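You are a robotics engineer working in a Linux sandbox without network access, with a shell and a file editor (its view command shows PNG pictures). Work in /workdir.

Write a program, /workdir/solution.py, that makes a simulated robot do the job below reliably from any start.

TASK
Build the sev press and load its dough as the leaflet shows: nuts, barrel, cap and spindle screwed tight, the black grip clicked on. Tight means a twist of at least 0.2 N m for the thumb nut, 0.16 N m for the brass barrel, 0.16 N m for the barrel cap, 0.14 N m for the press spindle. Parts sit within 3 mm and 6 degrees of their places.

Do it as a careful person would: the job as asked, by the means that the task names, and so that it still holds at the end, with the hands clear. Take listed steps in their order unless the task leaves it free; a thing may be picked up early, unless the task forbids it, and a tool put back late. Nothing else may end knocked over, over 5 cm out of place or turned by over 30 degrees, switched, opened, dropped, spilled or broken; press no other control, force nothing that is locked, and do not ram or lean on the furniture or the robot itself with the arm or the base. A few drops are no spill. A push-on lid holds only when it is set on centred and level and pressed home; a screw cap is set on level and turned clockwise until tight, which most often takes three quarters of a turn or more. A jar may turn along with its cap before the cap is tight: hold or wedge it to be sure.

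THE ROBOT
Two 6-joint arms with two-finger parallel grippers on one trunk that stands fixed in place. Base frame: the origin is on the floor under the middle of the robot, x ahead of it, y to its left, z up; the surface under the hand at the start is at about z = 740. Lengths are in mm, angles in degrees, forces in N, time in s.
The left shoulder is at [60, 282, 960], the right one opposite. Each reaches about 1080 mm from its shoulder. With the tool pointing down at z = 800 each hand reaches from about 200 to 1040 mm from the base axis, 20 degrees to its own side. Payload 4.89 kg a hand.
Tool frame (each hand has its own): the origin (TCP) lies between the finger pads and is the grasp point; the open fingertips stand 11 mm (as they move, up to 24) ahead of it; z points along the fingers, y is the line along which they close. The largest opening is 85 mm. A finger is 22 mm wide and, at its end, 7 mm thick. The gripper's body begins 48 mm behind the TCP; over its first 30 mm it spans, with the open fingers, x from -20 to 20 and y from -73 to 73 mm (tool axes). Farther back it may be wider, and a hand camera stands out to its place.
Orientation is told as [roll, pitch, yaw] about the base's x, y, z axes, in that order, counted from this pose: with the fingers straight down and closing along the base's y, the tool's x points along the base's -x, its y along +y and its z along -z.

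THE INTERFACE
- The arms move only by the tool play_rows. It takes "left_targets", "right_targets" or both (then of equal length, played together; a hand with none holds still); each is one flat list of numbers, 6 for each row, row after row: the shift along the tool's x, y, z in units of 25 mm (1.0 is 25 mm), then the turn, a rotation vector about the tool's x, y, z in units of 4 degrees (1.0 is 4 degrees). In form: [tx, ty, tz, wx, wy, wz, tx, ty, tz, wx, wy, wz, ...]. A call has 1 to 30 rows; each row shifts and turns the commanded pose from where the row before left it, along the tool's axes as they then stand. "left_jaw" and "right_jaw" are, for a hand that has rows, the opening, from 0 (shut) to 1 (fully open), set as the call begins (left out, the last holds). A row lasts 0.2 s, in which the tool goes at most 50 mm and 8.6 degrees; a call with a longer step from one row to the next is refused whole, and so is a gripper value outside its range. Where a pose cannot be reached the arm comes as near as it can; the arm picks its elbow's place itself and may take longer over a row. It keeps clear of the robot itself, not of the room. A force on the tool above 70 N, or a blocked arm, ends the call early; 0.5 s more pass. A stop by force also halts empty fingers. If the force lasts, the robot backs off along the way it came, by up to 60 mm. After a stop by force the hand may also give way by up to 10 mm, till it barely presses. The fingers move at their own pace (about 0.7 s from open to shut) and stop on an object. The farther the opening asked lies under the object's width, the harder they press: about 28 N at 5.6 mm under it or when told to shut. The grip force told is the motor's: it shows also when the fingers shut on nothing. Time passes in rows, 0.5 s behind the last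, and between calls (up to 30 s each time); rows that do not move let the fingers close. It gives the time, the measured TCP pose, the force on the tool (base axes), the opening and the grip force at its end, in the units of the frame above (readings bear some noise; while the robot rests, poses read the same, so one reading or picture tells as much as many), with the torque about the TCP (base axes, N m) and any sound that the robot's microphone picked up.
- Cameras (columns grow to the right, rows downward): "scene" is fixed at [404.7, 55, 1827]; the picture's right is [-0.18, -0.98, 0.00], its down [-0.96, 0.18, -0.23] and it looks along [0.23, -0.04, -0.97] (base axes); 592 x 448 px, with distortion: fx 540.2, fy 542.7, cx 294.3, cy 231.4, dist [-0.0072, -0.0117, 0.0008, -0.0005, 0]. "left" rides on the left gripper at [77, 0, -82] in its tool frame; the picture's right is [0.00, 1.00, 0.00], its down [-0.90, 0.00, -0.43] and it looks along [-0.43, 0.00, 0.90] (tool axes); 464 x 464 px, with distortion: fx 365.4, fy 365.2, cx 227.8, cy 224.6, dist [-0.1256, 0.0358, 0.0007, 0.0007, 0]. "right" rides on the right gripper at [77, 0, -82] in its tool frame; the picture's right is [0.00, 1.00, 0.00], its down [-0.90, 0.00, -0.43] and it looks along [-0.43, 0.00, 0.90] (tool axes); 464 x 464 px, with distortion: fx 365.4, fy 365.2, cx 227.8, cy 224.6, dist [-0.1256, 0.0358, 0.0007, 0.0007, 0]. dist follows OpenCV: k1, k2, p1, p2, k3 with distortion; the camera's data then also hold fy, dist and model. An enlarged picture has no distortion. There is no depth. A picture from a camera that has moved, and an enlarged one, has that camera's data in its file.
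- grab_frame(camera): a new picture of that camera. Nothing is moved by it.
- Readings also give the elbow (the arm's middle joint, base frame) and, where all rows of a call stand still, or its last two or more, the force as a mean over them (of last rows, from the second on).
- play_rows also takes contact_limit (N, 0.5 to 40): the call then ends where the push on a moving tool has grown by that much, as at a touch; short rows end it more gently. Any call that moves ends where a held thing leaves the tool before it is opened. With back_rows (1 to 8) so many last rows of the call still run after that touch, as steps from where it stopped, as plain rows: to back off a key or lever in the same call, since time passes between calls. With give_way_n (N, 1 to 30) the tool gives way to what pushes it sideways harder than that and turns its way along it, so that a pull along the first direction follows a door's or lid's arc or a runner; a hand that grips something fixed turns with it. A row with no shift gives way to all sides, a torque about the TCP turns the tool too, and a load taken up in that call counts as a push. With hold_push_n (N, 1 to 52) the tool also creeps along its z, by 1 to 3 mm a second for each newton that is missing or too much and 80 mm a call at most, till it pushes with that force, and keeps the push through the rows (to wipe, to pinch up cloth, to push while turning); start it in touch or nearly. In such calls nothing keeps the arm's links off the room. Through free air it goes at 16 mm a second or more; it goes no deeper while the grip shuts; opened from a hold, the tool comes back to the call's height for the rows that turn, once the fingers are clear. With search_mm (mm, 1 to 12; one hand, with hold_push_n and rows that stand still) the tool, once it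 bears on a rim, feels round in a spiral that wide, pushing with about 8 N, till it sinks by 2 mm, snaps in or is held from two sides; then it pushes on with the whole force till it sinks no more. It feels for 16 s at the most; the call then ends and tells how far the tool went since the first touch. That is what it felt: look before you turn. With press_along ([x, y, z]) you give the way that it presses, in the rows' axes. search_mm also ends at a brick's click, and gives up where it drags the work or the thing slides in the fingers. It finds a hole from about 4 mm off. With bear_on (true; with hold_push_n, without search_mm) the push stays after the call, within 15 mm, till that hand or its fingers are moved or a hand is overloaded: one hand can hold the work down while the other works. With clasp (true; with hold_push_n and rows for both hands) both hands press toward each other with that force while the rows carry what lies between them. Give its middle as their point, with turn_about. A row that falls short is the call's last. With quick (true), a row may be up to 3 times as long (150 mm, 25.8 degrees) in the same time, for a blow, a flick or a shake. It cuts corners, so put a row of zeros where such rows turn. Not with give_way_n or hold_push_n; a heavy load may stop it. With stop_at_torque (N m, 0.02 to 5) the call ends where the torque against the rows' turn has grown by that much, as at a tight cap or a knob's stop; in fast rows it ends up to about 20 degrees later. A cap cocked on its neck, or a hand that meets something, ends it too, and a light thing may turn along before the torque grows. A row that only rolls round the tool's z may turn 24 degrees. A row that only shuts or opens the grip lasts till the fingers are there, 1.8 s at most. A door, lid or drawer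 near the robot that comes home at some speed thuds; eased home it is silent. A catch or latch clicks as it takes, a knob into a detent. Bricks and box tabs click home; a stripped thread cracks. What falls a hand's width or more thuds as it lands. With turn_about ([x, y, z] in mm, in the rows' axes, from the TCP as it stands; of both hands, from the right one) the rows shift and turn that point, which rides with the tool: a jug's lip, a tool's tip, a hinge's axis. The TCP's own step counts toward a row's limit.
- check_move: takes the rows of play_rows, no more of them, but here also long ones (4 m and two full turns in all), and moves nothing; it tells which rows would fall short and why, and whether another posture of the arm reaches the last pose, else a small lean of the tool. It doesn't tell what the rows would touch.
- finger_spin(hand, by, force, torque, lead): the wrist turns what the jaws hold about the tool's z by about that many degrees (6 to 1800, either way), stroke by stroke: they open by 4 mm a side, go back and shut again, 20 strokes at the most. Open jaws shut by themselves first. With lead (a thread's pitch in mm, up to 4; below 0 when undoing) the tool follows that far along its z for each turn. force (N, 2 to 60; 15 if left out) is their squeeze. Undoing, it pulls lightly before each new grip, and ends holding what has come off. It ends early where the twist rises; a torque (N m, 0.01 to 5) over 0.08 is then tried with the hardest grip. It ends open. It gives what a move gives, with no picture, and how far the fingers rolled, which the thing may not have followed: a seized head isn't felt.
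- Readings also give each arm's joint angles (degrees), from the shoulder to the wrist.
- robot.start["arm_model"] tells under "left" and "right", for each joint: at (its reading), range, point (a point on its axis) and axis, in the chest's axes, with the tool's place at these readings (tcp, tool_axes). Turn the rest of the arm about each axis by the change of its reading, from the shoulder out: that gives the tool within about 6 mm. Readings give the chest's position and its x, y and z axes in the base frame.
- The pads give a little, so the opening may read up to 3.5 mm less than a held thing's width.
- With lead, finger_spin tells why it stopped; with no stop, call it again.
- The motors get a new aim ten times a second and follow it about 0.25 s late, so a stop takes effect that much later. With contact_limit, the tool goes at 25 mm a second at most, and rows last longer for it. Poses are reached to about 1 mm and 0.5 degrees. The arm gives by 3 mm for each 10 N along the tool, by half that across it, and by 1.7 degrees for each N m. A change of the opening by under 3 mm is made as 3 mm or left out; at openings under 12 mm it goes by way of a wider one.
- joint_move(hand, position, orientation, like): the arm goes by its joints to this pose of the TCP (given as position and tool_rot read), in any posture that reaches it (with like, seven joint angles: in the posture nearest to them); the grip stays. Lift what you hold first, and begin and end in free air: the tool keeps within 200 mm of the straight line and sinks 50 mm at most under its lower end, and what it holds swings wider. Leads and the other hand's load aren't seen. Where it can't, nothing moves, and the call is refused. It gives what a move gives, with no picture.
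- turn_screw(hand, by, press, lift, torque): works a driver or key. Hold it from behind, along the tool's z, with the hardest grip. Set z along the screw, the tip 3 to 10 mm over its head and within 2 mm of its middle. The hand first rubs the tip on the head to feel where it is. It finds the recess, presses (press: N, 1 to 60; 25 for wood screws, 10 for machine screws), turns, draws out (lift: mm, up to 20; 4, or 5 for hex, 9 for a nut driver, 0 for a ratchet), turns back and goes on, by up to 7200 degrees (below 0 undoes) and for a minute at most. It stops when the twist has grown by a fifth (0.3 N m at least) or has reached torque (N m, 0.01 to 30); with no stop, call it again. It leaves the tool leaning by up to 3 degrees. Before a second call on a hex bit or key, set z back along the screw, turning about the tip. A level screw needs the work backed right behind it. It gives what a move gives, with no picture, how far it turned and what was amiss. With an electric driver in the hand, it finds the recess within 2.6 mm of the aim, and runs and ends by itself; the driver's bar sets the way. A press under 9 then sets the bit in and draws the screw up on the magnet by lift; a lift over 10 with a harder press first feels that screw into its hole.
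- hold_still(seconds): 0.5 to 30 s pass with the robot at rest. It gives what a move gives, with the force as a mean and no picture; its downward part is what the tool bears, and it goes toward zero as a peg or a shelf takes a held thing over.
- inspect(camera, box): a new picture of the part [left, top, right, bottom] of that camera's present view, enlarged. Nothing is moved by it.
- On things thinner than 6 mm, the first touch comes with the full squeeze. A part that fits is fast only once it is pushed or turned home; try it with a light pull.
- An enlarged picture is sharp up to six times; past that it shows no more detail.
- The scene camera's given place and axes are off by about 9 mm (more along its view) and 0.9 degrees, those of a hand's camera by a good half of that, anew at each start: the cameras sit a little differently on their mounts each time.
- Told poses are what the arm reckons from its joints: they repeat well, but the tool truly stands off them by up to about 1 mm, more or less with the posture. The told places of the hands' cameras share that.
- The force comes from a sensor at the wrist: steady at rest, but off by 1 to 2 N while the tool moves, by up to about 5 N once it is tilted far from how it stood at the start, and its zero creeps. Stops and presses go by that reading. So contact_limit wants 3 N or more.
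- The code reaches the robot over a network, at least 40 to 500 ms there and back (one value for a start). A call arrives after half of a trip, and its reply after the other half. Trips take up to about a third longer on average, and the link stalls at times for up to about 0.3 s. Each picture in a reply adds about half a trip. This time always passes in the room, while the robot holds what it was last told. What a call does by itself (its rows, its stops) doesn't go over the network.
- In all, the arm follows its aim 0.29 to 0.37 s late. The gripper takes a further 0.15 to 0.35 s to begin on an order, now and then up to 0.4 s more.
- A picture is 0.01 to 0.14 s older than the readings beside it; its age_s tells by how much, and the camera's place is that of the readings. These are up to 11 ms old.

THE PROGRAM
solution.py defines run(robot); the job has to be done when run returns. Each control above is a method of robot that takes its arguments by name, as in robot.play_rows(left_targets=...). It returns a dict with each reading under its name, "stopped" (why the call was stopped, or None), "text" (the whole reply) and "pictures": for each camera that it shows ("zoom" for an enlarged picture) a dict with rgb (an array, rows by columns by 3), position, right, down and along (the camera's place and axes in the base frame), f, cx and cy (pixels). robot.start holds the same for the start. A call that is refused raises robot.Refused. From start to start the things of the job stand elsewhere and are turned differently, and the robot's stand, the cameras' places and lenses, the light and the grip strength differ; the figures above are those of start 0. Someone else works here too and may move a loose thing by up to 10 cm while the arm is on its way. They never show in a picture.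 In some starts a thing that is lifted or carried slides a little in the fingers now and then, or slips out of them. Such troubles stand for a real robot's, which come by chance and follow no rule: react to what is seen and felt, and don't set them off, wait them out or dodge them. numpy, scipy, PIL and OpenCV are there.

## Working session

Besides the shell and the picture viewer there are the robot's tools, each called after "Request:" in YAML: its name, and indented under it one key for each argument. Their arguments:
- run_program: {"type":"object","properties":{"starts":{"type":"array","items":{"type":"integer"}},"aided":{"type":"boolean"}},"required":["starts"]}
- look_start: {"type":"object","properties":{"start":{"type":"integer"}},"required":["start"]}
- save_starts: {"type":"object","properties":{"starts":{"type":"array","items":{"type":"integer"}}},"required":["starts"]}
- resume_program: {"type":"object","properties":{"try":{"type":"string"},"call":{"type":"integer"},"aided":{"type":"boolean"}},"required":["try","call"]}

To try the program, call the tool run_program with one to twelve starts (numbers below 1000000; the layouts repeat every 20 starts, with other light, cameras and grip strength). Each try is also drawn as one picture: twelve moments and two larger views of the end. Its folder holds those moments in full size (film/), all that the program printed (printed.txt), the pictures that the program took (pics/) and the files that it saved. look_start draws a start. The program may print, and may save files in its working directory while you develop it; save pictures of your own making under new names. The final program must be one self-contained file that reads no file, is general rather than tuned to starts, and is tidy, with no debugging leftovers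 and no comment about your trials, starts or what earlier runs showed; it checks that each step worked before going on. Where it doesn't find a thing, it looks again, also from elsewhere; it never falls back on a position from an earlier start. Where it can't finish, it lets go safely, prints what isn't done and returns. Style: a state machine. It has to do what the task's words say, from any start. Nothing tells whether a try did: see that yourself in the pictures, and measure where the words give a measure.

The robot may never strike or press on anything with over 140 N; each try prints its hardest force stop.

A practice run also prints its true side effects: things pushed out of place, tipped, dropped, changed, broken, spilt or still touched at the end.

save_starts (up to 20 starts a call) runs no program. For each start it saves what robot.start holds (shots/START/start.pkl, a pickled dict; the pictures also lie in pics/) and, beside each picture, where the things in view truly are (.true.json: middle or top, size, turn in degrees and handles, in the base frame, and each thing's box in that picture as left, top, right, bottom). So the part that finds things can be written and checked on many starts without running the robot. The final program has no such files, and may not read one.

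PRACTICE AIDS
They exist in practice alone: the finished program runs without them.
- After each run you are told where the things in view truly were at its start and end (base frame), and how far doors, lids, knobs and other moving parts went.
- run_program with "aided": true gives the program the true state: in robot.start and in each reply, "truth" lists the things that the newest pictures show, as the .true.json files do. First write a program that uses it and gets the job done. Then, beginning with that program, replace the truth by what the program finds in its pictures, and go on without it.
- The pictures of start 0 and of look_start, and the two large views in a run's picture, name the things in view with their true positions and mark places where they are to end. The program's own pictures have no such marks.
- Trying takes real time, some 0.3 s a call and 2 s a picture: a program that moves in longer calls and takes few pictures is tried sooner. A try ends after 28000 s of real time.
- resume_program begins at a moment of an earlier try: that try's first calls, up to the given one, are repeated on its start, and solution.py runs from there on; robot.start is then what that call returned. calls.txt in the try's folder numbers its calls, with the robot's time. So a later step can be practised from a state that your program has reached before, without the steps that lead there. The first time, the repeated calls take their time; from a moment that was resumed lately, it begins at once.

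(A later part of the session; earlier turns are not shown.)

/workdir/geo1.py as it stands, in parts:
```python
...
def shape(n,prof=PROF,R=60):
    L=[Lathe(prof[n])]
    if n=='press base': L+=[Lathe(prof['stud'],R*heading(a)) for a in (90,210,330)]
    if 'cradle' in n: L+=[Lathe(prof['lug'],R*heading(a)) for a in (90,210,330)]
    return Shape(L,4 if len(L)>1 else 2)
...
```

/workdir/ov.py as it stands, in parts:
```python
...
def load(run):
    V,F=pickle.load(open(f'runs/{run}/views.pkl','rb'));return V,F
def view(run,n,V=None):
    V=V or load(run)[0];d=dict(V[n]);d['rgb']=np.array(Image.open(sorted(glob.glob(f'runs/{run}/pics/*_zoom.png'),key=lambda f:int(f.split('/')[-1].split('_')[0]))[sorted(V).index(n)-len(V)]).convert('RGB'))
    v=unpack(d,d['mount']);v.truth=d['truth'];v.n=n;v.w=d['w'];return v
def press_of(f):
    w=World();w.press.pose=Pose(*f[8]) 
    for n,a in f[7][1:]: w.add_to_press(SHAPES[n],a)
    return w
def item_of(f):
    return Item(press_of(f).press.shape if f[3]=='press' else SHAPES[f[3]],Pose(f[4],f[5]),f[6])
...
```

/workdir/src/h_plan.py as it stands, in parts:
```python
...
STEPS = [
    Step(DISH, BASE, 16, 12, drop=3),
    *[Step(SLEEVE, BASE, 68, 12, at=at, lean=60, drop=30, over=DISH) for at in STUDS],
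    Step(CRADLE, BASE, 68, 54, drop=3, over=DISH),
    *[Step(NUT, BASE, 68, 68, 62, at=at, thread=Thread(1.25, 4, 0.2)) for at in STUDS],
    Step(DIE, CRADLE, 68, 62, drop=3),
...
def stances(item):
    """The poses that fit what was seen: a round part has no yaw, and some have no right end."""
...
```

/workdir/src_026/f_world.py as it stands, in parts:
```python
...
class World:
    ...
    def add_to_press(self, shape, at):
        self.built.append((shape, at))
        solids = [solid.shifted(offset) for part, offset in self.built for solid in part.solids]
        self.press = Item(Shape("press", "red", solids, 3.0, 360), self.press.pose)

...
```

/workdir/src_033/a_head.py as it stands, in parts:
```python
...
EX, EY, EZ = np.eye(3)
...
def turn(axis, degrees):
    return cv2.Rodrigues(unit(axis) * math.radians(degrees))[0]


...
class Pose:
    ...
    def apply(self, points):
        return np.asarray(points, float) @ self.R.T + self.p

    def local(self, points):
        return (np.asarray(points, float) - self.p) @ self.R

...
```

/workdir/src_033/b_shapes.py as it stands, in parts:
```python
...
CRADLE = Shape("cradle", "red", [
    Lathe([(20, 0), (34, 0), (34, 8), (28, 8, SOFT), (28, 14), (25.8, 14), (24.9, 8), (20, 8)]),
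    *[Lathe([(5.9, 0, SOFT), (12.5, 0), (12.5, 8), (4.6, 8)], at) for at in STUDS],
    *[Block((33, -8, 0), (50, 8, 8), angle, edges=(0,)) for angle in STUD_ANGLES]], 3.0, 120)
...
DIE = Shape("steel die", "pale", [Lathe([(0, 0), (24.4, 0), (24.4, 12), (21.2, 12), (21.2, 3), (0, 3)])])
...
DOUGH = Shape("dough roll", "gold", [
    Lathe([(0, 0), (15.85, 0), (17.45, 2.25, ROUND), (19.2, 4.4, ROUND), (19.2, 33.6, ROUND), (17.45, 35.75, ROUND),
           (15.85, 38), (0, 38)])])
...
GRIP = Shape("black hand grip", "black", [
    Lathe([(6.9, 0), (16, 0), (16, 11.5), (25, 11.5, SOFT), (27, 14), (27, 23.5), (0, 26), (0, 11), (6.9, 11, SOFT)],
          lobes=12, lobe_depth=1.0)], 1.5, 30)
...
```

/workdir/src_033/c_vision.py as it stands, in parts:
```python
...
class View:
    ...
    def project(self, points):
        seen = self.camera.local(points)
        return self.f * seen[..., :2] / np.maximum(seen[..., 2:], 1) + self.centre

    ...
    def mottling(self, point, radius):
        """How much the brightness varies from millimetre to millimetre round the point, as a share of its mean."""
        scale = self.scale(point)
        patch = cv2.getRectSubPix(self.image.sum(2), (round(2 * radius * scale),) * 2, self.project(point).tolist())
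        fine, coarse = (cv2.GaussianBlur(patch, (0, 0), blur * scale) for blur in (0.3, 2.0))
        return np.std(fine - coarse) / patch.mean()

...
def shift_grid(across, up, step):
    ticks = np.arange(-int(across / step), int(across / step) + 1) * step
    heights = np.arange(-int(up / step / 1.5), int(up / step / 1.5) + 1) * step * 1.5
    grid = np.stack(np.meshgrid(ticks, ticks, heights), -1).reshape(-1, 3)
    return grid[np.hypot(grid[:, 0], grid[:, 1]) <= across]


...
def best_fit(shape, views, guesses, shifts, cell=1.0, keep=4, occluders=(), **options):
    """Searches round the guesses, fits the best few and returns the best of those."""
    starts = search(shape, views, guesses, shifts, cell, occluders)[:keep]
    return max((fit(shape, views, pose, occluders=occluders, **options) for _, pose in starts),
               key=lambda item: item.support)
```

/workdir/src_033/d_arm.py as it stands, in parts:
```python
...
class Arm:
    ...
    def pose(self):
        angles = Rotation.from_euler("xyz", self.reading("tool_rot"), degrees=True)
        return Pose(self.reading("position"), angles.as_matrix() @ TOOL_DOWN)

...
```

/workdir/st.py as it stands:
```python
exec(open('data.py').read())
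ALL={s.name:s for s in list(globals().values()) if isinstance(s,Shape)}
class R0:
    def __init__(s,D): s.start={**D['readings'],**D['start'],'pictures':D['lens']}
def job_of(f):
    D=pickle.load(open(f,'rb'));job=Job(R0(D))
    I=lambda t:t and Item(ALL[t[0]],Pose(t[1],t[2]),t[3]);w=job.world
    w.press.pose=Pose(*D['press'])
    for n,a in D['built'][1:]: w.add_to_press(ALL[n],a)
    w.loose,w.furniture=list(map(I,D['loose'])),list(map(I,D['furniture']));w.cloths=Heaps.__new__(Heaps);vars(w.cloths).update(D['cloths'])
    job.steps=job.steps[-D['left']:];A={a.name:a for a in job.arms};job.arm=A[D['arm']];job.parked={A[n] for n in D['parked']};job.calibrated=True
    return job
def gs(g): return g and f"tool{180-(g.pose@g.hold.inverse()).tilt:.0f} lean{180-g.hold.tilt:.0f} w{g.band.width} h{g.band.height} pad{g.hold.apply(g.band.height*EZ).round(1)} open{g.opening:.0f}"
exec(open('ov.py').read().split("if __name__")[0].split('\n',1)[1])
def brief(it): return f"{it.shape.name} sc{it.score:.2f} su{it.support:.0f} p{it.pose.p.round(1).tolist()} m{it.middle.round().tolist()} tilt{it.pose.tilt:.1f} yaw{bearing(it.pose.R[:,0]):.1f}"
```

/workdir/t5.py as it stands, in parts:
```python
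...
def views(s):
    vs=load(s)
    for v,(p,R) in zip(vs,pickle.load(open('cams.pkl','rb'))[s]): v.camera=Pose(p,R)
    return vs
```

```bash
cd /workdir; for s in 174 173 182 183 185 187 196; do echo == $s; grep -A6 "^# search_press" runs/033_start$s/log.txt | grep "^#\|examine" | cut -c1-190; done; echo; grep -n "^#\|SETBACK\|FAULT\|> grasp\|examine" runs/033_start196/log.txt | sed -n '/steel die/,/brass barrel/p' | cut -c1-200
```

```text
== 174
== 173
== 182
# search_press thumb nut call293 t482.9
  > examine.recognise v[296, 298] thumb nut sc0.77 su123 p[603.8, 203.1, 806.8] tilt1.4 yaw-0.1 TRUE [605.0, 203.0, 814.0] tilt0 z[807.0, 822.0]
# screw thumb nut call298 t522.1
# search_press press spindle call597 t1042.3
  > examine.recognise v[600, 602] press spindle sc0.68 su128 p[636.2, 152.9, 880.9] tilt0.1 yaw-0.0 TRUE [637.0, 152.0, 914.0] tilt0 z[880.0, 948.0]
# screw press spindle call602 t1078.5
== 183
# search_press thumb nut call251 t487.3
  > examine.recognise v[254, 256] thumb nut sc0.79 su128 p[738.1, 122.1, 806.9] tilt0.4 yaw-0.0 TRUE [737.0, 122.0, 814.0] tilt0 z[807.0, 822.0]
# screw thumb nut call256 t527.6
# search_press steel die call377 t786.2
  > examine.recognise v[380, 382] steel die sc0.62 su158 p[688.9, 155.7, 801.9] tilt0.6 yaw-0.0 TRUE [688.0, 156.0, 808.0] tilt0 z[802.0, 814.0]
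# next_step steel die call382 t825.6
# locate brass barrel call382 t825.6
# search_press black hand grip call635 t1352.4
  > examine.recognise v[638, 640] black hand grip sc0.74 su166 p[689.0, 155.2, 924.9] tilt0.1 yaw5.0 TRUE [688.0, 155.0, 938.0] tilt0 z[925.0, 951.0]
# click black hand grip call640 t1390.7
== 185
# search_press catch dish call87 t126.2
  > examine.recognise v[90, 92] catch dish sc0.81 su208 p[716.7, 90.9, 755.5] tilt6.8 yaw0.3 TRUE [716.0, 92.0, 767.0] tilt7 z[750.0, 784.0]
# pick catch dish call92 t163.3
# search_press thumb nut call409 t684.6
  > examine.recognise v[412, 414] thumb nut sc0.80 su128 p[667.0, 47.5, 807.5] tilt1.3 yaw0.0 TRUE [668.0, 48.0, 814.0] tilt0 z[807.0, 822.0]
# screw thumb nut call414 t721.3
# search_press thumb nut call488 t836.7
  > examine.recognise v[491, 493] thumb nut sc0.81 su131 p[764.6, 84.1, 806.4] tilt0.9 yaw-0.1 TRUE [765.0, 85.0, 814.0] tilt0 z[807.0, 822.0]
# screw thumb nut call493 t872.9
== 187
# search_press catch dish call88 t123.3
  > examine.recognise v[91, 93] catch dish sc0.88 su238 p[633.5, 91.3, 751.4] tilt0.1 yaw0.0 TRUE [634.0, 91.0, 764.0] tilt0 z[752.0, 776.0]
# next_step catch dish call93 t160.6
# locate leg sleeve call93 t160.6
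# search_press cradle call199 t296.8
  > examine.recognise v[202, 204] cradle sc0.66 su325 p[634.0, 91.3, 794.2] tilt0.1 yaw22.3 TRUE [628.0, 105.0, 801.0] tilt0 z[794.0, 808.0]
# next_step cradle call204 t333.0
# locate thumb nut call204 t333.0
# search_press steel die call479 t809.6
  > examine.recognise v[482, 484] steel die sc0.77 su222 p[622.5, 70.9, 807.3] tilt0.4 yaw-0.0 TRUE [622.0, 70.0, 814.0] tilt0 z[808.0, 820.0]
# pick steel die call484 t844.8
# search_press brass barrel call544 t910.9
  > examine.recognise v[547, 549] brass barrel sc0.17 su-53 p[635.9, 146.2, 765.3] tilt20.5 yaw45.0
# locate brass barrel call549 t949.3
== 196
# search_press catch dish call87 t133.8
  > examine.recognise v[90, 92] catch dish sc0.78 su199 p[702.2, 127.6, 752.4] tilt0.3 yaw-0.0 TRUE [703.0, 128.0, 764.0] tilt0 z[752.0, 776.0]
# next_step catch dish call92 t171.4
# locate leg sleeve call92 t171.4
# search_press thumb nut call271 t453.0
  > examine.recognise v[274, 276] thumb nut sc0.80 su131 p[715.7, 105.9, 808.3] tilt0.8 yaw90.0 TRUE [716.0, 107.0, 815.0] tilt0 z[808.0, 823.0]
# pick thumb nut call276 t491.1
# search_press steel die call433 t757.2
  > examine.recognise v[436, 438] steel die sc0.58 su62 p[699.5, 128.0, 812.1] tilt171.6 yaw-179.1
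# pick steel die call438 t793.2
# search_press steel die call464 t832.7
  > examine.recognise v[467, 469] steel die sc0.62 su77 p[702.7, 127.7, 812.9] tilt172.5 yaw179.8
# pick steel die call469 t870.7
# search_press white piston call621 t1117.0
  > examine.recognise v[624, 626] white piston sc0.69 su134 p[706.0, 125.4, 862.6] tilt31.5 yaw128.2 TRUE [701.0, 128.0, 872.0] tilt149 z[847.0, 896.0]
# pick white piston call626 t1154.7
# search_press press spindle call861 t1598.5
  > examine.recognise v[864, 866] press spindle sc0.31 su14 p[723.6, 146.1, 778.3] tilt91.8 yaw39.2
# locate press spindle call866 t1636.8

497:# locate steel die call389 t705.0
501:  > examine.recognise v[392, 394] steel die sc0.75 su213 p[634.5, -45.6, 748.5] tilt0.3 yaw0.0 TRUE [635.0, -45.0, 755.0] tilt0 z[749.0, 761.0]
502:# pick steel die call394 t714.4
503:  > grasp tool0 lean0 Band(width=48.8, height=9.5, depth=2.6) pad[ 0.   0.  18.5] open63
510:# fit_part steel die call399 t723.9
515:  SETBACK a move was stopped (stopped in row 5 (right hand): the held thing left the tool; the commanded pose is now the measured one)
516:# recover steel die call403 t728.6
522:# survey steel die call408 t735.8
554:# search_press steel die call433 t757.2
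558:  > examine.recognise v[436, 438] steel die sc0.58 su62 p[699.5, 128.0, 812.1] tilt171.6 yaw-179.1
559:# pick steel die call438 t793.2
560:  > grasp None
561:  > grasp None
562:  > grasp None
563:  SETBACK there is no way to take it
564:# recover steel die call438 t793.2
566:# survey steel die call439 t810.1
598:# search_press steel die call464 t832.7
602:  > examine.recognise v[467, 469] steel die sc0.62 su77 p[702.7, 127.7, 812.9] tilt172.5 yaw179.8
603:# pick steel die call469 t870.7
604:  > grasp None
605:  > grasp None
606:  > grasp None
607:  SETBACK there is no way to take it
608:# recover steel die call469 t870.7
610:# survey steel die call470 t885.2
642:# locate steel die call495 t908.2
646:  > examine.recognise v[498, 500] steel die sc0.75 su209 p[634.5, -45.6, 748.7] tilt0.1 yaw0.0 TRUE [635.0, -45.0, 755.0] tilt0 z[749.0, 761.0]
647:# pick steel die call500 t945.5
648:  > grasp tool0 lean0 Band(width=48.8, height=9.5, depth=2.6) pad[ 0.   0.  18.5] open63
655:# fit_part steel die call505 t954.8
667:# check steel die call514 t968.0
671:# next_step steel die call517 t969.5
672:# locate brass barrel call517 t969.5
```

```bash
cd /workdir; sed -n '503,554p;566,598p;610,642p' runs/033_start196/log.txt | grep -v "^   [0-9]* t.* n[0-9]* *p\|board\|rails\|holder\|leaflet\|wall" | cut -c1-190; python ov.py 4 033_start196:436,438,467,469 033_start183:380,382 033_start187:482,484
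```

```text
  > grasp tool0 lean0 Band(width=48.8, height=9.5, depth=2.6) pad[ 0.   0.  18.5] open63
   395 t717.1 r n2 jaw=62.8 p[634.7, -45.3, 811.4] r[0.5, -0.2, -30.9] F[1.3, -0.8, -0.6] T[0.13, 0.17, -0.02] w62.7 g0.0   
  > pick.fit v[392, 394, 396] steel die sc0.73 su297 p[634.4, -45.7, 748.7] tilt0.2 yaw178.8 TRUE [635.0, -45.0, 755.0] tilt0 z[749.0, 761.0]
  > pick.fit v[396] steel die sc0.65 su88 p[634.3, -45.7, 748.8] tilt0.2 yaw178.8 TRUE [635.0, -45.0, 755.0] tilt0 z[749.0, 761.0]
   397 t720.4 r n11 contact=4 p[634.6, -45.6, 776.2] r[-0.3, -0.2, -31.4] F[0.9, -1.1, -0.2] T[0.15, 0.11, -0.01] w62.7 g0.2   
   398 t722.3 r n1 jaw=0 p[634.5, -45.6, 776.4] r[-0.3, -0.2, -31.4] F[0.7, -0.8, -0.4] T[0.1, 0.08, 0.0] w47.9 g28.5   
# fit_part steel die call399 t723.9
  SETBACK a move was stopped (stopped in row 5 (right hand): the held thing left the tool; the commanded pose is now the measured one)
# recover steel die call403 t728.6
   407 t732.9 r n1 jaw=12 p[651.1, -1.2, 864.1] r[0.0, -0.3, -27.6] F[1.0, -0.9, -0.7] T[0.13, 0.12, -0.01] w12.1 g0.0   
   408 t735.8 r n11 contact=10 p[651.7, -1.6, 899.2] r[0.0, -0.4, -27.6] F[1.2, -0.9, -0.5] T[0.13, 0.13, -0.03] w12.1 g0.1   
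# survey steel die call408 t735.8
   409 t739.1 r n12 jaw=85 p[449.6, -479.1, 1072.0] r[0.1, 0.0, 0.1] F[2.0, -1.0, -0.5] T[0.15, 0.26, -0.02] w85.2 g0.1   
  found 
    brass barrel sc0.73 su412 p[751.4, -135.7, 749.5] tilt0.6 yaw-0.0 
    barrel cap sc0.67 su259 p[662.1, -155.8, 750.1] tilt0.7 yaw-0.0 
    black hand grip sc0.71 su314 p[550.1, -256.6, 738.2] tilt0.8 yaw21.9 
    dough roll sc0.54 su127 p[716.3, -255.5, 749.4] tilt0.8 yaw-0.0 
    steel die sc0.62 su271 p[633.9, -45.6, 748.8] tilt0.6 yaw0.0 
    white piston sc0.78 su219 p[723.9, -45.4, 771.2] tilt177.7 yaw180.0 
    press spindle sc0.46 su108 p[840.1, -31.7, 752.5] tilt90.3 yaw-11.2 
# search_press steel die call433 t757.2
# survey steel die call439 t810.1
   440 t813.8 r n14 jaw=85 p[448.5, -479.9, 1069.1] r[0.2, -0.3, 0.2] F[1.1, -0.1, -1.1] T[0.01, 0.15, -0.02] w85.2 g0.1   
  found 
    brass barrel sc0.71 su366 p[751.1, -135.7, 749.8] tilt0.3 yaw-0.0 
    barrel cap sc0.69 su255 p[662.2, -155.9, 750.0] tilt0.9 yaw0.0 
    black hand grip sc0.69 su287 p[550.3, -257.3, 738.8] tilt1.1 yaw22.1 
    dough roll sc0.67 su193 p[716.3, -256.0, 787.4] tilt179.9 yaw-180.0 
    steel die sc0.70 su342 p[634.2, -45.7, 748.5] tilt0.7 yaw0.0 
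    white piston sc0.79 su225 p[724.0, -45.6, 769.9] tilt178.9 yaw-180.0 
    press spindle sc0.48 su104 p[837.4, -31.7, 753.2] tilt91.1 yaw-18.4 
# search_press steel die call464 t832.7
# survey steel die call470 t885.2
   471 t890.0 r n20 jaw=85 p[449.7, -480.5, 1069.1] r[0.1, -0.1, -0.3] F[0.4, 0.1, -0.8] T[0.0, 0.04, -0.04] w85.2 g0.0   
  found 
    brass barrel sc0.75 su440 p[751.3, -135.7, 749.4] tilt0.1 yaw-0.0 
    barrel cap sc0.70 su270 p[662.4, -155.8, 749.9] tilt1.2 yaw0.0 
    black hand grip sc0.69 su290 p[549.8, -256.6, 738.8] tilt1.0 yaw22.1 
    dough roll sc0.61 su155 p[716.1, -255.6, 749.0] tilt0.4 yaw0.0 
    steel die sc0.65 su300 p[634.0, -45.7, 748.5] tilt0.1 yaw-0.0 
    white piston sc0.82 su241 p[724.3, -45.6, 770.9] tilt178.2 yaw179.9 
    press spindle sc0.47 su102 p[842.5, -29.7, 744.8] tilt84.2 yaw89.9 
# locate steel die call495 t908.2
```

View /workdir/v/a.png

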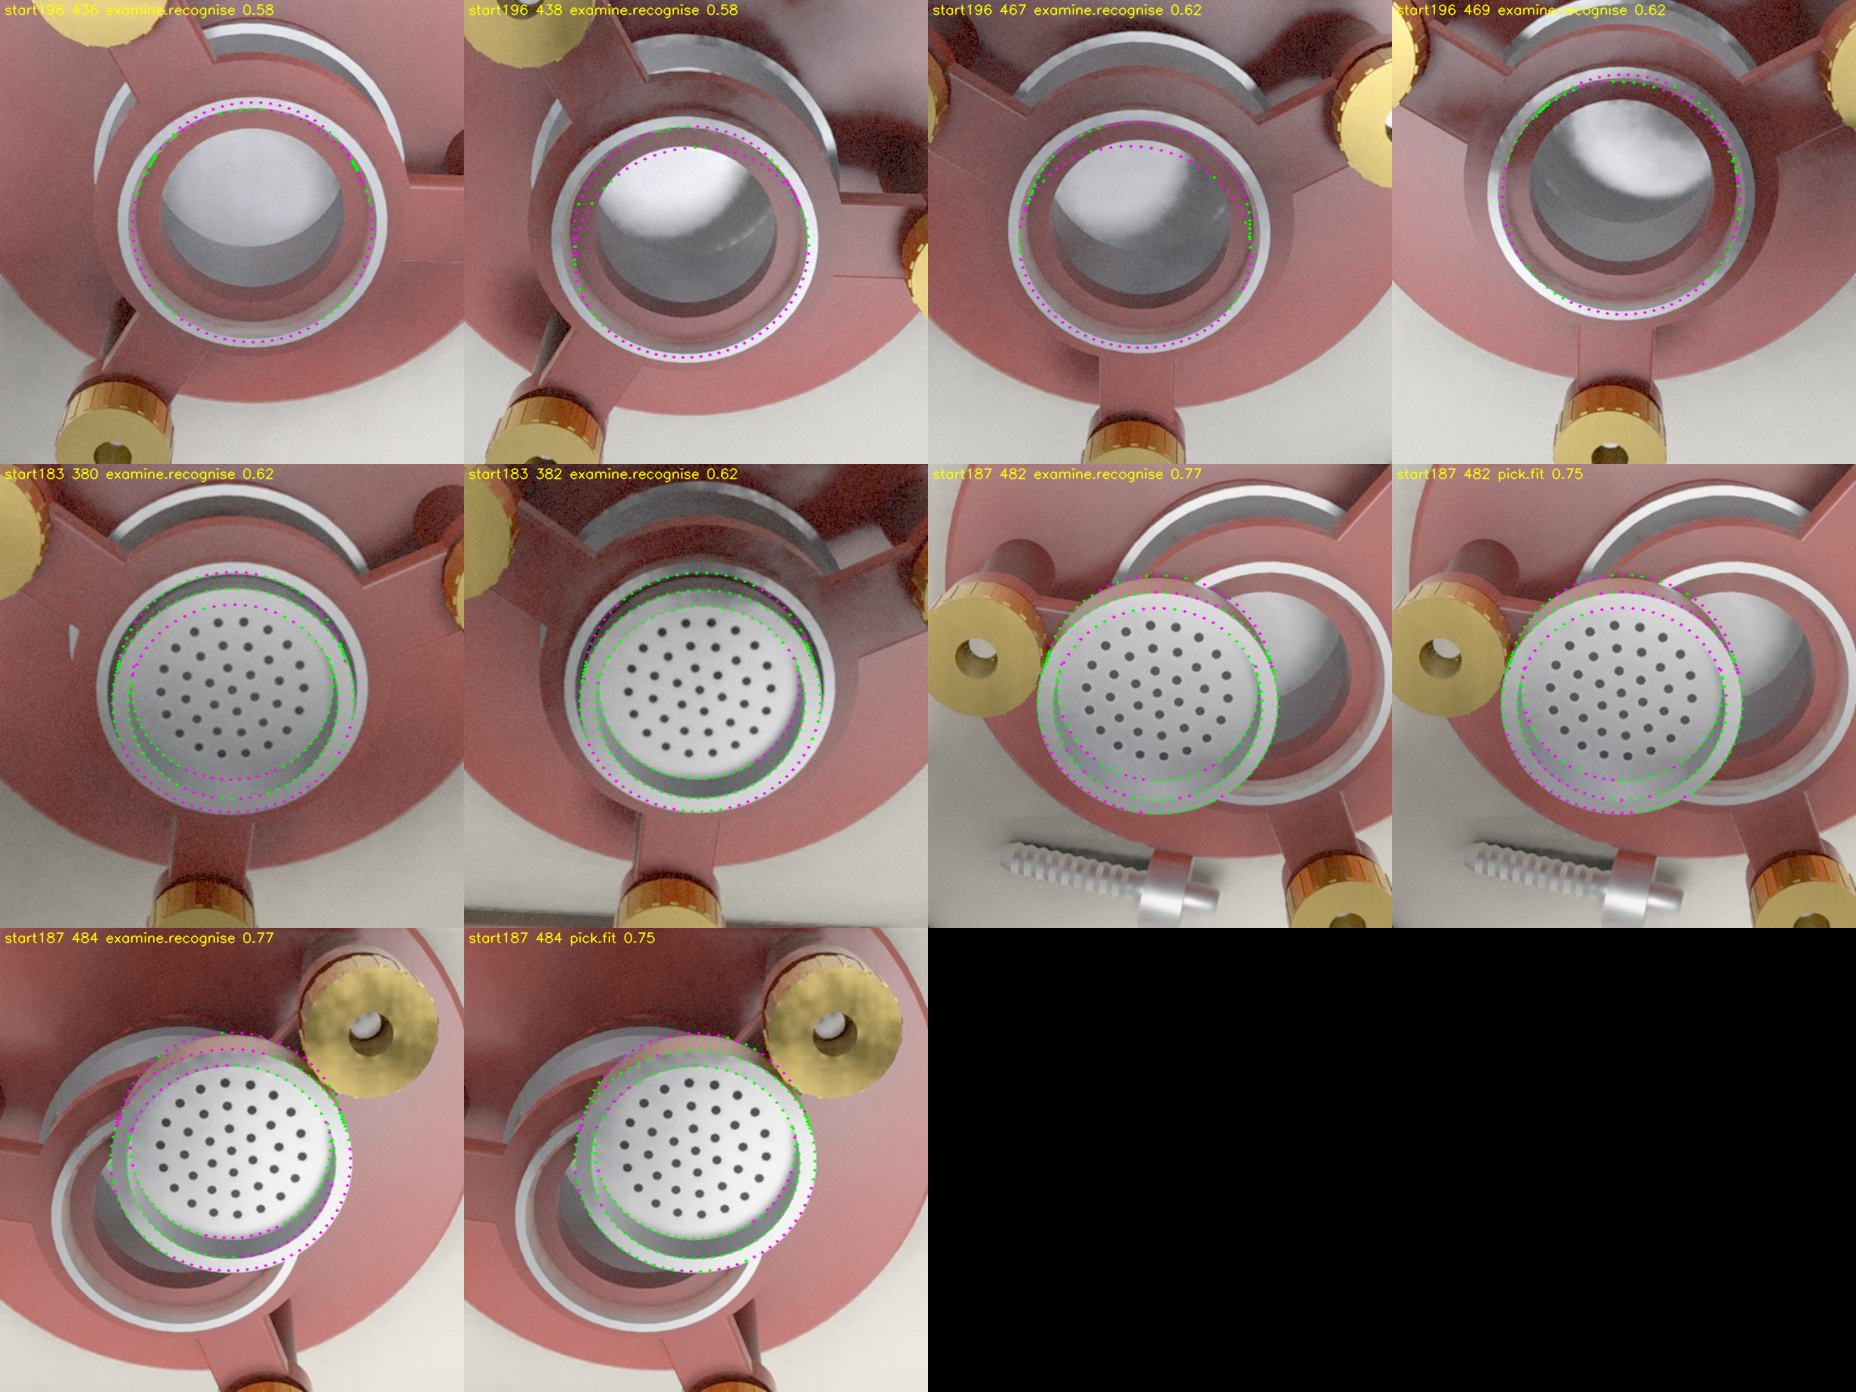

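```bash
cd /workdir; grep -n "def mottling" -A12 src/c_vision.py; grep -n "^DIE" -A3 src/b_shapes.py; cat > t52.py <<'E'
exec(open('st.py').read())
import sys
def plate(it): return it.pose.apply((3 if it.pose.tilt<90 else 0)*EZ)
for run in sorted(os.path.basename(os.path.dirname(f)) for f in glob.glob('runs/03[03]_*/views.pkl')+glob.glob('runs/02[17]_*/views.pkl')):
    V,F=load(run);row=[]
    for f in F:
        if f[3]=='steel die' and (f[1]=='recognise' or f[0]=='see_seated') and f[6]>.35:
            it=item_of(f)
            try: vs=[view(run,n,V) for n in f[2]]
            except Exception as e: continue
            true=any(t['name']=='steel die' and np.linalg.norm(it.middle-t['centre'])<8 for t in vs[-1].truth or [])
            row.append(f"{f[0][:5]} {f[6]:.2f} t{it.pose.tilt:.0f} {'T' if true else '?' if not vs[-1].truth else 'F'} "+'/'.join(f'{v.mottling(plate(it),9):.3f}' for v in vs))
    print(run,' | '.join(row))
run='033_start196';V,F=load(run);f=[f for f in F if f[2]==[436,438]][0];w=press_of(f);home=Pose(w.press.pose.apply(62*EZ),w.press.pose.R)
for n in(436,438,467,469):
    v=view(run,n,V);g=[home@Pose(up*EZ) for up in np.arange(0,10,2)]
    print(n,brief(best_fit(DIE,[v],g,shift_grid(2,0,.5),.6,occluders=w.fitted,prior=home,leeway=(.3,.3,30,1,1,30))),round(v.mottling(home.apply(3*EZ),9),3))
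E
OMP_NUM_THREADS=1 python t52.py
```

```text
44:    def mottling(self, point, radius):
45-        """How much the brightness varies from millimetre to millimetre round the point, as a share of its mean."""
46-        scale = self.scale(point)
47-        patch = cv2.getRectSubPix(self.image.sum(2), (round(2 * radius * scale),) * 2, self.project(point).tolist())
48-        fine, coarse = (cv2.GaussianBlur(patch, (0, 0), blur * scale) for blur in (0.3, 2.0))
49-        return np.std(fine - coarse) / patch.mean()
50-
51-    def outline(self, shape, pose, occluders=(), coarseness=1.0):
52-        """The visible outline: its points on the thing, their pixels and their normals."""
53-        points, tangents = shape.outline(pose.local(self.camera.p), coarseness)
54-        world = pose.apply(points)
55-        shown = self.shows(world)
56-        for item in occluders:
187:DIE = Shape("steel die", "pale", [Lathe([(0, 0), (24.4, 0), (24.4, 12), (21.2, 12), (21.2, 3), (0, 3)])])
188-BARREL = Shape("brass barrel", "gold", [
189-    Lathe([(28.5, 0), (32, 0), (32, 14.4), (24.7, 14.4), (24.7, 65.5), (22.4, 65.5), (21.2, 62, SOFT),
190-           (21.2, 11.5), (28.5, 11.5, SOFT)])], 3.0)
021_start62 locat 0.78 t20 ? 0.144/0.130
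021_start65 locat 0.76 t0 ? 0.141/0.118
021_start66 locat 0.77 t0 ? 0.132/0.112
021_start68 locat 0.83 t0 ? 0.166/0.140
021_start70 locat 0.84 t0 ? 0.178/0.148
021_start71 locat 0.82 t0 ? 0.170/0.142
021_start75 locat 0.81 t0 ? 0.166/0.136
021_start77 locat 0.71 t0 ? 0.132/0.113
021_start79 locat 0.78 t0 ? 0.155/0.129
021_start80 locat 0.82 t0 ? 0.167/0.140
027_start121 locat 0.80 t0 T 0.166/0.135 | see_s 0.66 t0 T 0.132 | see_s 0.70 t0 T 0.132
027_start123 locat 0.78 t20 T 0.158/0.129 | see_s 0.66 t0 T 0.143 | see_s 0.70 t0 T 0.135
027_start128 locat 0.79 t0 T 0.146/0.175 | see_s 0.56 t1 T 0.171
027_start130 locat 0.80 t0 T 0.169/0.138 | see_s 0.71 t0 T 0.150 | see_s 0.65 t0 T 0.162
027_start137 locat 0.80 t0 T 0.161/0.132 | locat 0.78 t0 T 0.155/0.159 | see_s 0.64 t0 T 0.164
027_start139 locat 0.73 t0 T 0.145/0.126 | locat 0.64 t0 T 0.127/0.136 | see_s 0.58 t0 T 0.144
027_start142 
027_start145 locat 0.83 t0 T 0.159/0.134 | locat 0.79 t0 T 0.158/0.161 | see_s 0.72 t0 T 0.158
027_start147 locat 0.80 t0 T 0.171/0.141 | see_s 0.71 t0 T 0.154
027_start149 locat 0.83 t0 T 0.150/0.185 | locat 0.82 t0 T 0.181/0.168 | locat 0.79 t0 T 0.151/0.167 | see_s 0.68 t0 T 0.168 | see_s 0.64 t0 T 0.184
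030_start130 locat 0.79 t0 T 0.167/0.137 | see_s 0.66 t0 T 0.146 | see_s 0.68 t0 T 0.157
030_start137 locat 0.81 t0 T 0.162/0.133 | locat 0.78 t17 T 0.132/0.150 | see_s 0.66 t0 T 0.167
030_start139 locat 0.73 t0 T 0.142/0.125 | see_s 0.62 t0 T 0.130 | see_s 0.61 t0 T 0.175
030_start142 locat 0.80 t20 T 0.160/0.147 | see_s 0.69 t0 T 0.152
030_start154 locat 0.79 t18 T 0.156/0.138 | see_s 0.64 t0 T 0.151
030_start155 
030_start160 locat 0.82 t0 T 0.162/0.136 | see_s 0.62 t0 T 0.135
030_start161 locat 0.83 t0 T 0.176/0.144 | see_s 0.71 t0 T 0.155
033_start173 exami 0.76 t0 T 0.139/0.115 | see_s 0.64 t0 T 0.114
033_start174 exami 0.77 t18 T 0.134/0.126 | see_s 0.69 t0 T 0.132
033_start182 exami 0.73 t20 T 0.128/0.121 | see_s 0.69 t0 T 0.130
033_start183 exami 0.68 t20 T 0.138/0.123 | exami 0.62 t1 T 0.122/0.145
033_start185 exami 0.75 t0 T 0.123/0.146 | see_s 0.62 t0 T 0.146
033_start187 exami 0.77 t0 T 0.149/0.124 | exami 0.77 t0 T 0.129/0.151 | see_s 0.65 t0 T 0.144 | see_s 0.61 t1 T 0.139
033_start190 exami 0.83 t0 T 0.165/0.134 | exami 0.70 t180 F 0.041/0.053 | exami 0.37 t154 F 0.007/0.004 | exami 0.64 t174 T 0.137/0.146 | exami 0.77 t0 T 0.132/0.160 | see_s 0.69 t0 T 0.156
033_start196 exami 0.75 t0 T 0.159/0.128 | exami 0.58 t172 F 0.031/0.071 | exami 0.62 t172 F 0.057/0.083 | exami 0.75 t0 T 0.150/0.131 | see_s 0.62 t0 T 0.158
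436 steel die sc0.37 su18 p[700.0, 128.2, 801.1] m[700.0, 128.0, 807.0] tilt2.7 yaw89.4 0.03
438 steel die sc0.36 su15 p[700.8, 126.3, 799.9] m[701.0, 126.0, 806.0] tilt3.7 yaw89.4 0.058
467 steel die sc0.36 su16 p[700.8, 126.5, 805.4] m[701.0, 126.0, 811.0] tilt1.5 yaw89.4 0.039
469 steel die sc0.42 su29 p[701.9, 127.5, 806.8] m[702.0, 128.0, 813.0] tilt1.6 yaw89.4 0.079
```

```bash
cd /workdir; cat > t53.py <<'E'
exec(open('st.py').read())
import sys
pos=collections.defaultdict(list);neg=collections.defaultdict(list);close=collections.defaultdict(list);bad=collections.defaultdict(list)
runs=sorted(os.path.basename(os.path.dirname(f)) for f in glob.glob('runs/03[03]_*/views.pkl')+glob.glob('runs/02[167]_*/views.pkl'))
for run in runs:
    V,F=load(run)
    for f in F:
        if f[0]=='see_seated' or f[0]=='check' and f[3]!='press':
            it=item_of(f);T=V[f[2][-1]]['truth']
            if not T or any(NAMES.get(t['name']) is it.shape and np.linalg.norm(it.middle-t['centre'])<9 for t in T): pos[f[3]].append(round(f[6],2))
            else: bad[f[3]].append((round(f[6],2),run[4:],f[2][-1]))
    if run[:3]!='033': continue
    checks=[f for f in F if f[0] in('see_seated','see_dough')]
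    for f in checks:
        if f[3]=='dough roll' or len(f[7])>=15: continue
        k=len(f[7]);st=STEPS[k+(f[3]=='brass barrel')];w=press_of(f);w.add_to_press(STEPS[k-1].shape,STEPS[k-1].at+STEPS[k-1].home*EZ)
        home=Pose(w.press.pose.apply(st.at+st.home*EZ),w.press.pose.R);v=view(run,f[2][0],V)
        g=[home@Pose(up*EZ,turn(EZ,y)) for up in np.arange(0,st.entry-st.home+4,2) for y in (range(0,30,5) if st.shape is GRIP else [0])]
        s=best_fit(st.shape,[v],g,shift_grid(2,0,.5),.6,occluders=w.fitted,prior=home,leeway=(.3,.3,30,1,1,30))
        o=w.press.pose.local(s.pose.p)-st.at;hi=st.entry if st.thread or st.shape is GRIP else st.home
        ok=np.linalg.norm(o[:2])<2.7 and st.home-2.5<o[2]<hi+2.5 and stances(s)[0].tilt<5.5
        neg[st.shape.name].append(f"{s.score:.2f}{'!' if ok else ''}")
for n in pos: print(f'{n:16} present n={len(pos[n])} lowest',sorted(pos[n])[:7],'\n     no truth near',bad[n],'\n     absent',sorted(neg[n])[-8:])
E
OMP_NUM_THREADS=1 timeout 550 python t53.py
```

```text
catch dish       present n=54 lowest [np.float64(0.7), np.float64(0.7), np.float64(0.72), np.float64(0.72), np.float64(0.73), np.float64(0.74), np.float64(0.74)] 
     no truth near [(np.float64(0.15), 'start155', 74), (np.float64(0.12), 'start155', 77), (np.float64(0.16), 'start155', 80), (np.float64(0.16), 'start185', 254), (np.float64(0.13), 'start185', 257), (np.float64(0.12), 'start185', 260)] 
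     absent []
leg sleeve       present n=127 lowest [np.float64(0.52), np.float64(0.53), np.float64(0.53), np.float64(0.53), np.float64(0.53), np.float64(0.53), np.float64(0.54)] 
     no truth near [] 
     absent ['0.00!', '0.07', '0.07', '0.07', '0.17', '0.17', '0.17', '0.20']
cradle           present n=10 lowest [np.float64(0.56), np.float64(0.57), np.float64(0.59), np.float64(0.61), np.float64(0.64), np.float64(0.64), np.float64(0.66)] 
     no truth near [(np.float64(0.68), 'start121', 260), (np.float64(0.64), 'start123', 154), (np.float64(0.66), 'start126', 152), (np.float64(0.66), 'start128', 222), (np.float64(0.59), 'start131', 153), (np.float64(0.66), 'start137', 217), (np.float64(0.67), 'start139', 152), (np.float64(0.69), 'start121', 271), (np.float64(0.64), 'start123', 153), (np.float64(0.6), 'start128', 177), (np.float64(0.69), 'start130', 237), (np.float64(0.61), 'start137', 251), (np.float64(0.68), 'start139', 154), (np.float64(0.65), 'start145', 201), (np.float64(0.67), 'start147', 188), (np.float64(0.61), 'start149', 257), (np.float64(0.69), 'start130', 234), (np.float64(0.63), 'start137', 255), (np.float64(0.68), 'start139', 153), (np.float64(0.63), 'start154', 300), (np.float64(0.59), 'start160', 257), (np.float64(0.73), 'start161', 247), (np.float64(0.63), 'start173', 154), (np.float64(0.73), 'start174', 158), (np.float64(0.56), 'start182', 211), (np.float64(0.68), 'start183', 159), (np.float64(0.61), 'start185', 319), (np.float64(0.71), 'start190', 163), (np.float64(0.66), 'start196', 180)] 
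     absent ['0.19!', '0.20!', '0.20!', '0.20!', '0.20!', '0.21!', '0.24!', '0.26']
thumb nut        present n=132 lowest [np.float64(0.63), np.float64(0.64), np.float64(0.64), np.float64(0.64), np.float64(0.65), np.float64(0.65), np.float64(0.65)] 
     no truth near [] 
     absent ['0.00!', '0.15', '0.15!', '0.15!', '0.17', '0.19', '0.20', '0.26']
steel die        present n=48 lowest [np.float64(0.52), np.float64(0.54), np.float64(0.56), np.float64(0.58), np.float64(0.59), np.float64(0.59), np.float64(0.6)] 
     no truth near [] 
     absent ['0.12', '0.13', '0.16!', '0.17', '0.19!', '0.20', '0.22', '0.24']
brass barrel     present n=42 lowest [np.float64(0.6), np.float64(0.63), np.float64(0.65), np.float64(0.65), np.float64(0.66), np.float64(0.67), np.float64(0.69)] 
     no truth near [] 
     absent ['0.19', '0.20!', '0.22', '0.22!', '0.23', '0.24!', '0.24!', '0.25!']
dough roll       present n=11 lowest [np.float64(0.39), np.float64(0.6), np.float64(0.65), np.float64(0.68), np.float64(0.7), np.float64(0.72), np.float64(0.72)] 
     no truth near [] 
     absent []
white piston     present n=38 lowest [np.float64(0.68), np.float64(0.69), np.float64(0.69), np.float64(0.69), np.float64(0.7), np.float64(0.7), np.float64(0.71)] 
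     no truth near [] 
     absent ['0.33', '0.35', '0.35', '0.37', '0.38', '0.39', '0.45']
barrel cap       present n=35 lowest [np.float64(0.6), np.float64(0.63), np.float64(0.66), np.float64(0.67), np.float64(0.68), np.float64(0.68), np.float64(0.69)] 
     no truth near [] 
     absent ['0.15!', '0.18!', '0.19', '0.19', '0.20', '0.20', '0.21']
press spindle    present n=60 lowest [np.float64(0.44), np.float64(0.53), np.float64(0.54), np.float64(0.56), np.float64(0.57), np.float64(0.57), np.float64(0.57)] 
     no truth near [(np.float64(0.15), 'start173', 497), (np.float64(0.14), 'start173', 500), (np.float64(0.15), 'start173', 503)] 
     absent ['0.15!', '0.15!', '0.18', '0.18!', '0.18!', '0.21!']
black hand grip  present n=34 lowest [np.float64(0.67), np.float64(0.68), np.float64(0.68), np.float64(0.68), np.float64(0.68), np.float64(0.68), np.float64(0.69)] 
     no truth near [] 
     absent ['0.15!', '0.16!', '0.16!', '0.16!', '0.17', '0.17!', '0.17!', '0.19']
```

```bash
cd /workdir; grep -n "^#\|SETBACK\|FAULT\|> grasp\|examine\|    steel die\|    white piston" runs/033_start190/log.txt | sed -n '/locate steel die/,/locate brass barrel/p' | cut -c1-200; sed -n '/^class View/,/def outline/p' src/c_vision.py; sed -n '/def find_part(/,$p' src/e_survey.py
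```

```text
383:# locate steel die call311 t663.7
387:  > examine.recognise v[314, 316] steel die sc0.83 su243 p[604.7, -98.3, 748.9] tilt0.3 yaw0.0 TRUE [604.0, -97.0, 755.0] tilt0 z[749.0, 761.0]
388:# pick steel die call316 t675.7
389:  > grasp tool0 lean0 Band(width=48.8, height=9.5, depth=2.6) pad[ 0.   0.  18.5] open63
396:# fit_part steel die call321 t687.7
397:  FAULT drop at 8/11
401:  SETBACK injected drop
402:# recover steel die call324 t694.3
408:# survey steel die call329 t703.2
431:    steel die sc0.51 su102 p[805.4, -34.0, 758.8] tilt154.6 yaw61.9 
432:    white piston sc0.46 su119 p[607.4, 17.3, 742.2] tilt22.4 yaw-177.0 
440:# search_press steel die call354 t736.5
444:  > examine.recognise v[357, 359] steel die sc0.70 su75 p[750.9, 94.4, 805.6] tilt179.6 yaw180.0
445:# locate steel die call359 t775.5
448:  > examine.recognise v[361, 363] steel die sc0.37 su15 p[803.4, -33.0, 757.5] tilt154.0 yaw56.2
449:  SETBACK it is not where it was seen
450:# recover steel die call363 t788.3
453:# survey steel die call365 t797.5
476:    steel die sc0.58 su156 p[605.3, 18.9, 752.3] tilt172.4 yaw30.2 
477:    white piston sc0.68 su198 p[804.6, -35.3, 765.7] tilt161.4 yaw-180.0 
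485:# locate steel die call390 t832.3
489:  > examine.recognise v[393, 395] steel die sc0.64 su91 p[604.4, 18.5, 750.3] tilt174.4 yaw179.7 TRUE [604.0, 21.0, 746.0] tilt180 z[740.0, 752.0]
490:# pick steel die call395 t871.9
491:  > grasp None
492:  > grasp None
493:  > grasp tool34 lean140 Band(width=48.8, height=4, depth=3) pad[ 6.5  0.  19.1] open63
501:# set_down steel die call401 t892.4
508:# survey steel die call406 t904.9
531:    steel die sc0.69 su334 p[551.5, 70.4, 739.3] tilt0.3 yaw0.0 
532:    white piston sc0.76 su226 p[804.5, -35.8, 766.2] tilt161.7 yaw180.0 
540:# locate steel die call431 t939.1
544:  > examine.recognise v[434, 436] steel die sc0.77 su217 p[551.3, 70.2, 739.9] tilt0.3 yaw-0.0 TRUE [551.0, 72.0, 746.0] tilt0 z[740.0, 752.0]
545:# pick steel die call436 t978.8
546:  > grasp tool0 lean0 Band(width=48.8, height=9.5, depth=2.6) pad[ 0.   0.  18.5] open63
553:# fit_part steel die call441 t990.0
565:# check steel die call450 t1007.3
569:# next_step steel die call453 t1009.3
570:# locate brass barrel call453 t1009.3
class View:
    """An undistorted picture of a hand camera, with the hand's pose and opening."""

    def __init__(self, picture, arm):
        axes = Rotation.from_matrix(np.c_[picture["right"], picture["down"], picture["along"]])
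        self.told = Pose(picture["position"], axes.as_matrix())
        self.camera = self.told.nudged(arm.mount)
        self.hand, self.tool, self.fingers = arm.name, arm.pose, finger_blocks(arm.opening)
        self.f, self.centre = picture["f"], np.array([picture["cx"], picture["cy"]]) - 0.5
        self.rgb = np.asarray(picture["rgb"])
        self.size = np.array(self.rgb.shape[1::-1])
        self.image = cv2.GaussianBlur(np.sqrt(self.rgb.astype(np.float32) / 255), (0, 0), 0.8)
        grain = np.median(np.linalg.norm(self.image[:, 2:] - self.image[:, :-2], axis=2)) / 2
        self.faint = 0.004 + 2 * grain
        self.edge_maps = {}

    def project(self, points):
        seen = self.camera.local(points)
        return self.f * seen[..., :2] / np.maximum(seen[..., 2:], 1) + self.centre

    def scale(self, point):
        """Pixels to the millimetre at that point."""
        return self.f / max(self.camera.local(point)[2], 1)

    def shows(self, points, margin=4):
        pixels = self.project(points)
        shown = (pixels > margin).all(1) & (pixels < self.size - 1 - margin).all(1)
        local, eye = self.tool.local(points), self.tool.local(self.camera.p)
        for finger in self.fingers:
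            shown &= ~finger.hides(local, eye)
        return shown

    def mottling(self, point, radius):
        """How much the brightness varies from millimetre to millimetre round the point, as a share of its mean."""
        scale = self.scale(point)
        patch = cv2.getRectSubPix(self.image.sum(2), (round(2 * radius * scale),) * 2, self.project(point).tolist())
        fine, coarse = (cv2.GaussianBlur(patch, (0, 0), blur * scale) for blur in (0.3, 2.0))
        return np.std(fine - coarse) / patch.mean()

    def outline(self, shape, pose, occluders=(), coarseness=1.0):
    def find_part(self, shape, mistaken):
        """Searches the likely spots, and then more widely round them, till it has a clear find."""
        best, most = None, 0.3
        for width, (rank, spot) in itertools.product((1, 2), enumerate(self.likely_spots(shape))):
            item = self.find_near(shape, spot, width * (8 + 0.5 * shape.reach), mistaken)
            if item and item.score - 0.025 * rank > most:
                best, most = item, item.score - 0.025 * rank
                if item.score > CLEAR_SCORE:
                    break
        return best

    def find_parts(self, shapes, mistaken):
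        """Finds the listed parts on the table, the most telling ones first."""
        parts = []
        for shape in sorted(shapes, key=lambda shape: (shape.colour == "pale", -shape.solids[0].radius)):
            part = self.find_part(shape, mistaken)
            if part:
                self.explain(part)
                parts.append(part)
        return parts

    def find_fallen(self, shape, spots, mistaken):
        """The likeliest part of that shape near one of the spots, or None."""
        finds = filter(None, (self.find_near(shape, spot, 28, mistaken) for spot in spots))
        return max(finds, key=lambda item: item.score * item.support, default=None)


class Heaps:
    """Soft things that lie about on the table, as an obstacle."""
    HEIGHT = 40.0
    shape = None

    def __init__(self, top_view, mask):
        self.corner, self.cell = top_view.points[0, 0, :2], top_view.CELL
        self.field = np.minimum(cv2.distanceTransform((~mask).astype(np.uint8), cv2.DIST_L2, 3), 1e3) * self.cell

    def distance(self, points):
        cells = np.clip(((points[..., :2] - self.corner) / self.cell).astype(int), 0, np.array(self.field.shape) - 1)
        return np.maximum(self.field[cells[..., 0], cells[..., 1]], points[..., 2] - TABLE_HEIGHT - self.HEIGHT)
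```

```bash
cd /workdir; cat > t54.py <<'E'
exec(open('st.py').read())
def pitting(v,point,radius=9):
    scale=v.scale(point)
    patch=cv2.getRectSubPix(v.image.sum(2),(round(2*radius*scale),)*2,v.project(point).tolist())
    patch=cv2.GaussianBlur(patch,(0,0),.3*scale)
    return np.std(cv2.morphologyEx(patch,cv2.MORPH_BLACKHAT,np.ones((round(3.5*scale),)*2)))/patch.mean()
R=collections.defaultdict(list)
runs=sorted(os.path.basename(os.path.dirname(f)) for f in glob.glob('runs/03[03]_*/views.pkl')+glob.glob('runs/02[0167]_*/views.pkl')+glob.glob('runs/01[4-9]_*/views.pkl'))
for run in runs:
    try: V,F=load(run)
    except Exception: continue
    for f in F:
      try:
        it=item_of(f);T=V[f[2][-1]]['truth'];vs=lambda:[view(run,n,V) for n in f[2]]
        true=not T or any(NAMES.get(t['name']) is it.shape and np.linalg.norm(it.middle-t['centre'])<9 for t in T)
        if it.shape is DIE and f[6]>.5 and (f[1]=='recognise' or f[0]=='see_seated'):
            p=it.pose.apply((3 if it.pose.tilt<90 else 0)*EZ);R['die' if true else 'phantom']+=[(pitting(v,p),v.mottling(p,9),run,v.n) for v in vs()]
        elif it.shape is CRADLE and f[0]=='see_seated':
            for up in (8,11,14,20): p=it.pose.apply(up*EZ);R['empty']+=[(pitting(v,p),v.mottling(p,9),run,v.n) for v in vs()]
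        elif it.shape is DOUGH and f[0]=='see_dough':
            p=press_of(f).press.pose.apply((65+38)*EZ);R['dough' if true else 'no dough']+=[(pitting(v,p),v.mottling(p,9),run,v.n) for v in vs()]
      except Exception as e: pass
for k,L in R.items():
    a=np.array([l[:2] for l in L]);print(k,len(L),'pitting',np.percentile(a[:,0],(0,2,50,98,100)).round(3),'mottling',np.percentile(a[:,1],(0,2,50,98,100)).round(3))
print(sorted(R['die'])[:3],sorted(R['dough'])[-3:],R['no dough'])
E
OMP_NUM_THREADS=1 timeout 550 python t54.py
```

```text
die 202 pitting [0.112 0.119 0.148 0.191 0.202] mottling [0.112 0.118 0.145 0.187 0.199]
phantom 26 pitting [0.01  0.01  0.023 0.056 0.061] mottling [0.017 0.022 0.046 0.111 0.116]
empty 116 pitting [0.012 0.014 0.03  0.07  0.081] mottling [0.025 0.028 0.049 0.097 0.101]
dough 30 pitting [0.003 0.004 0.009 0.016 0.018] mottling [0.005 0.005 0.012 0.021 0.021]
[(np.float32(0.11186253), np.float32(0.11214557), '021_start66', 349), (np.float32(0.11480286), np.float32(0.11266565), '021_start77', 348), (np.float32(0.11617624), np.float32(0.11437459), '033_start173', 352)] [(np.float32(0.01429116), np.float32(0.020580996), '026_start123', 486), (np.float32(0.014360037), np.float32(0.01937447), '033_start182', 499), (np.float32(0.017885914), np.float32(0.019771531), '033_start183', 442)] []
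```

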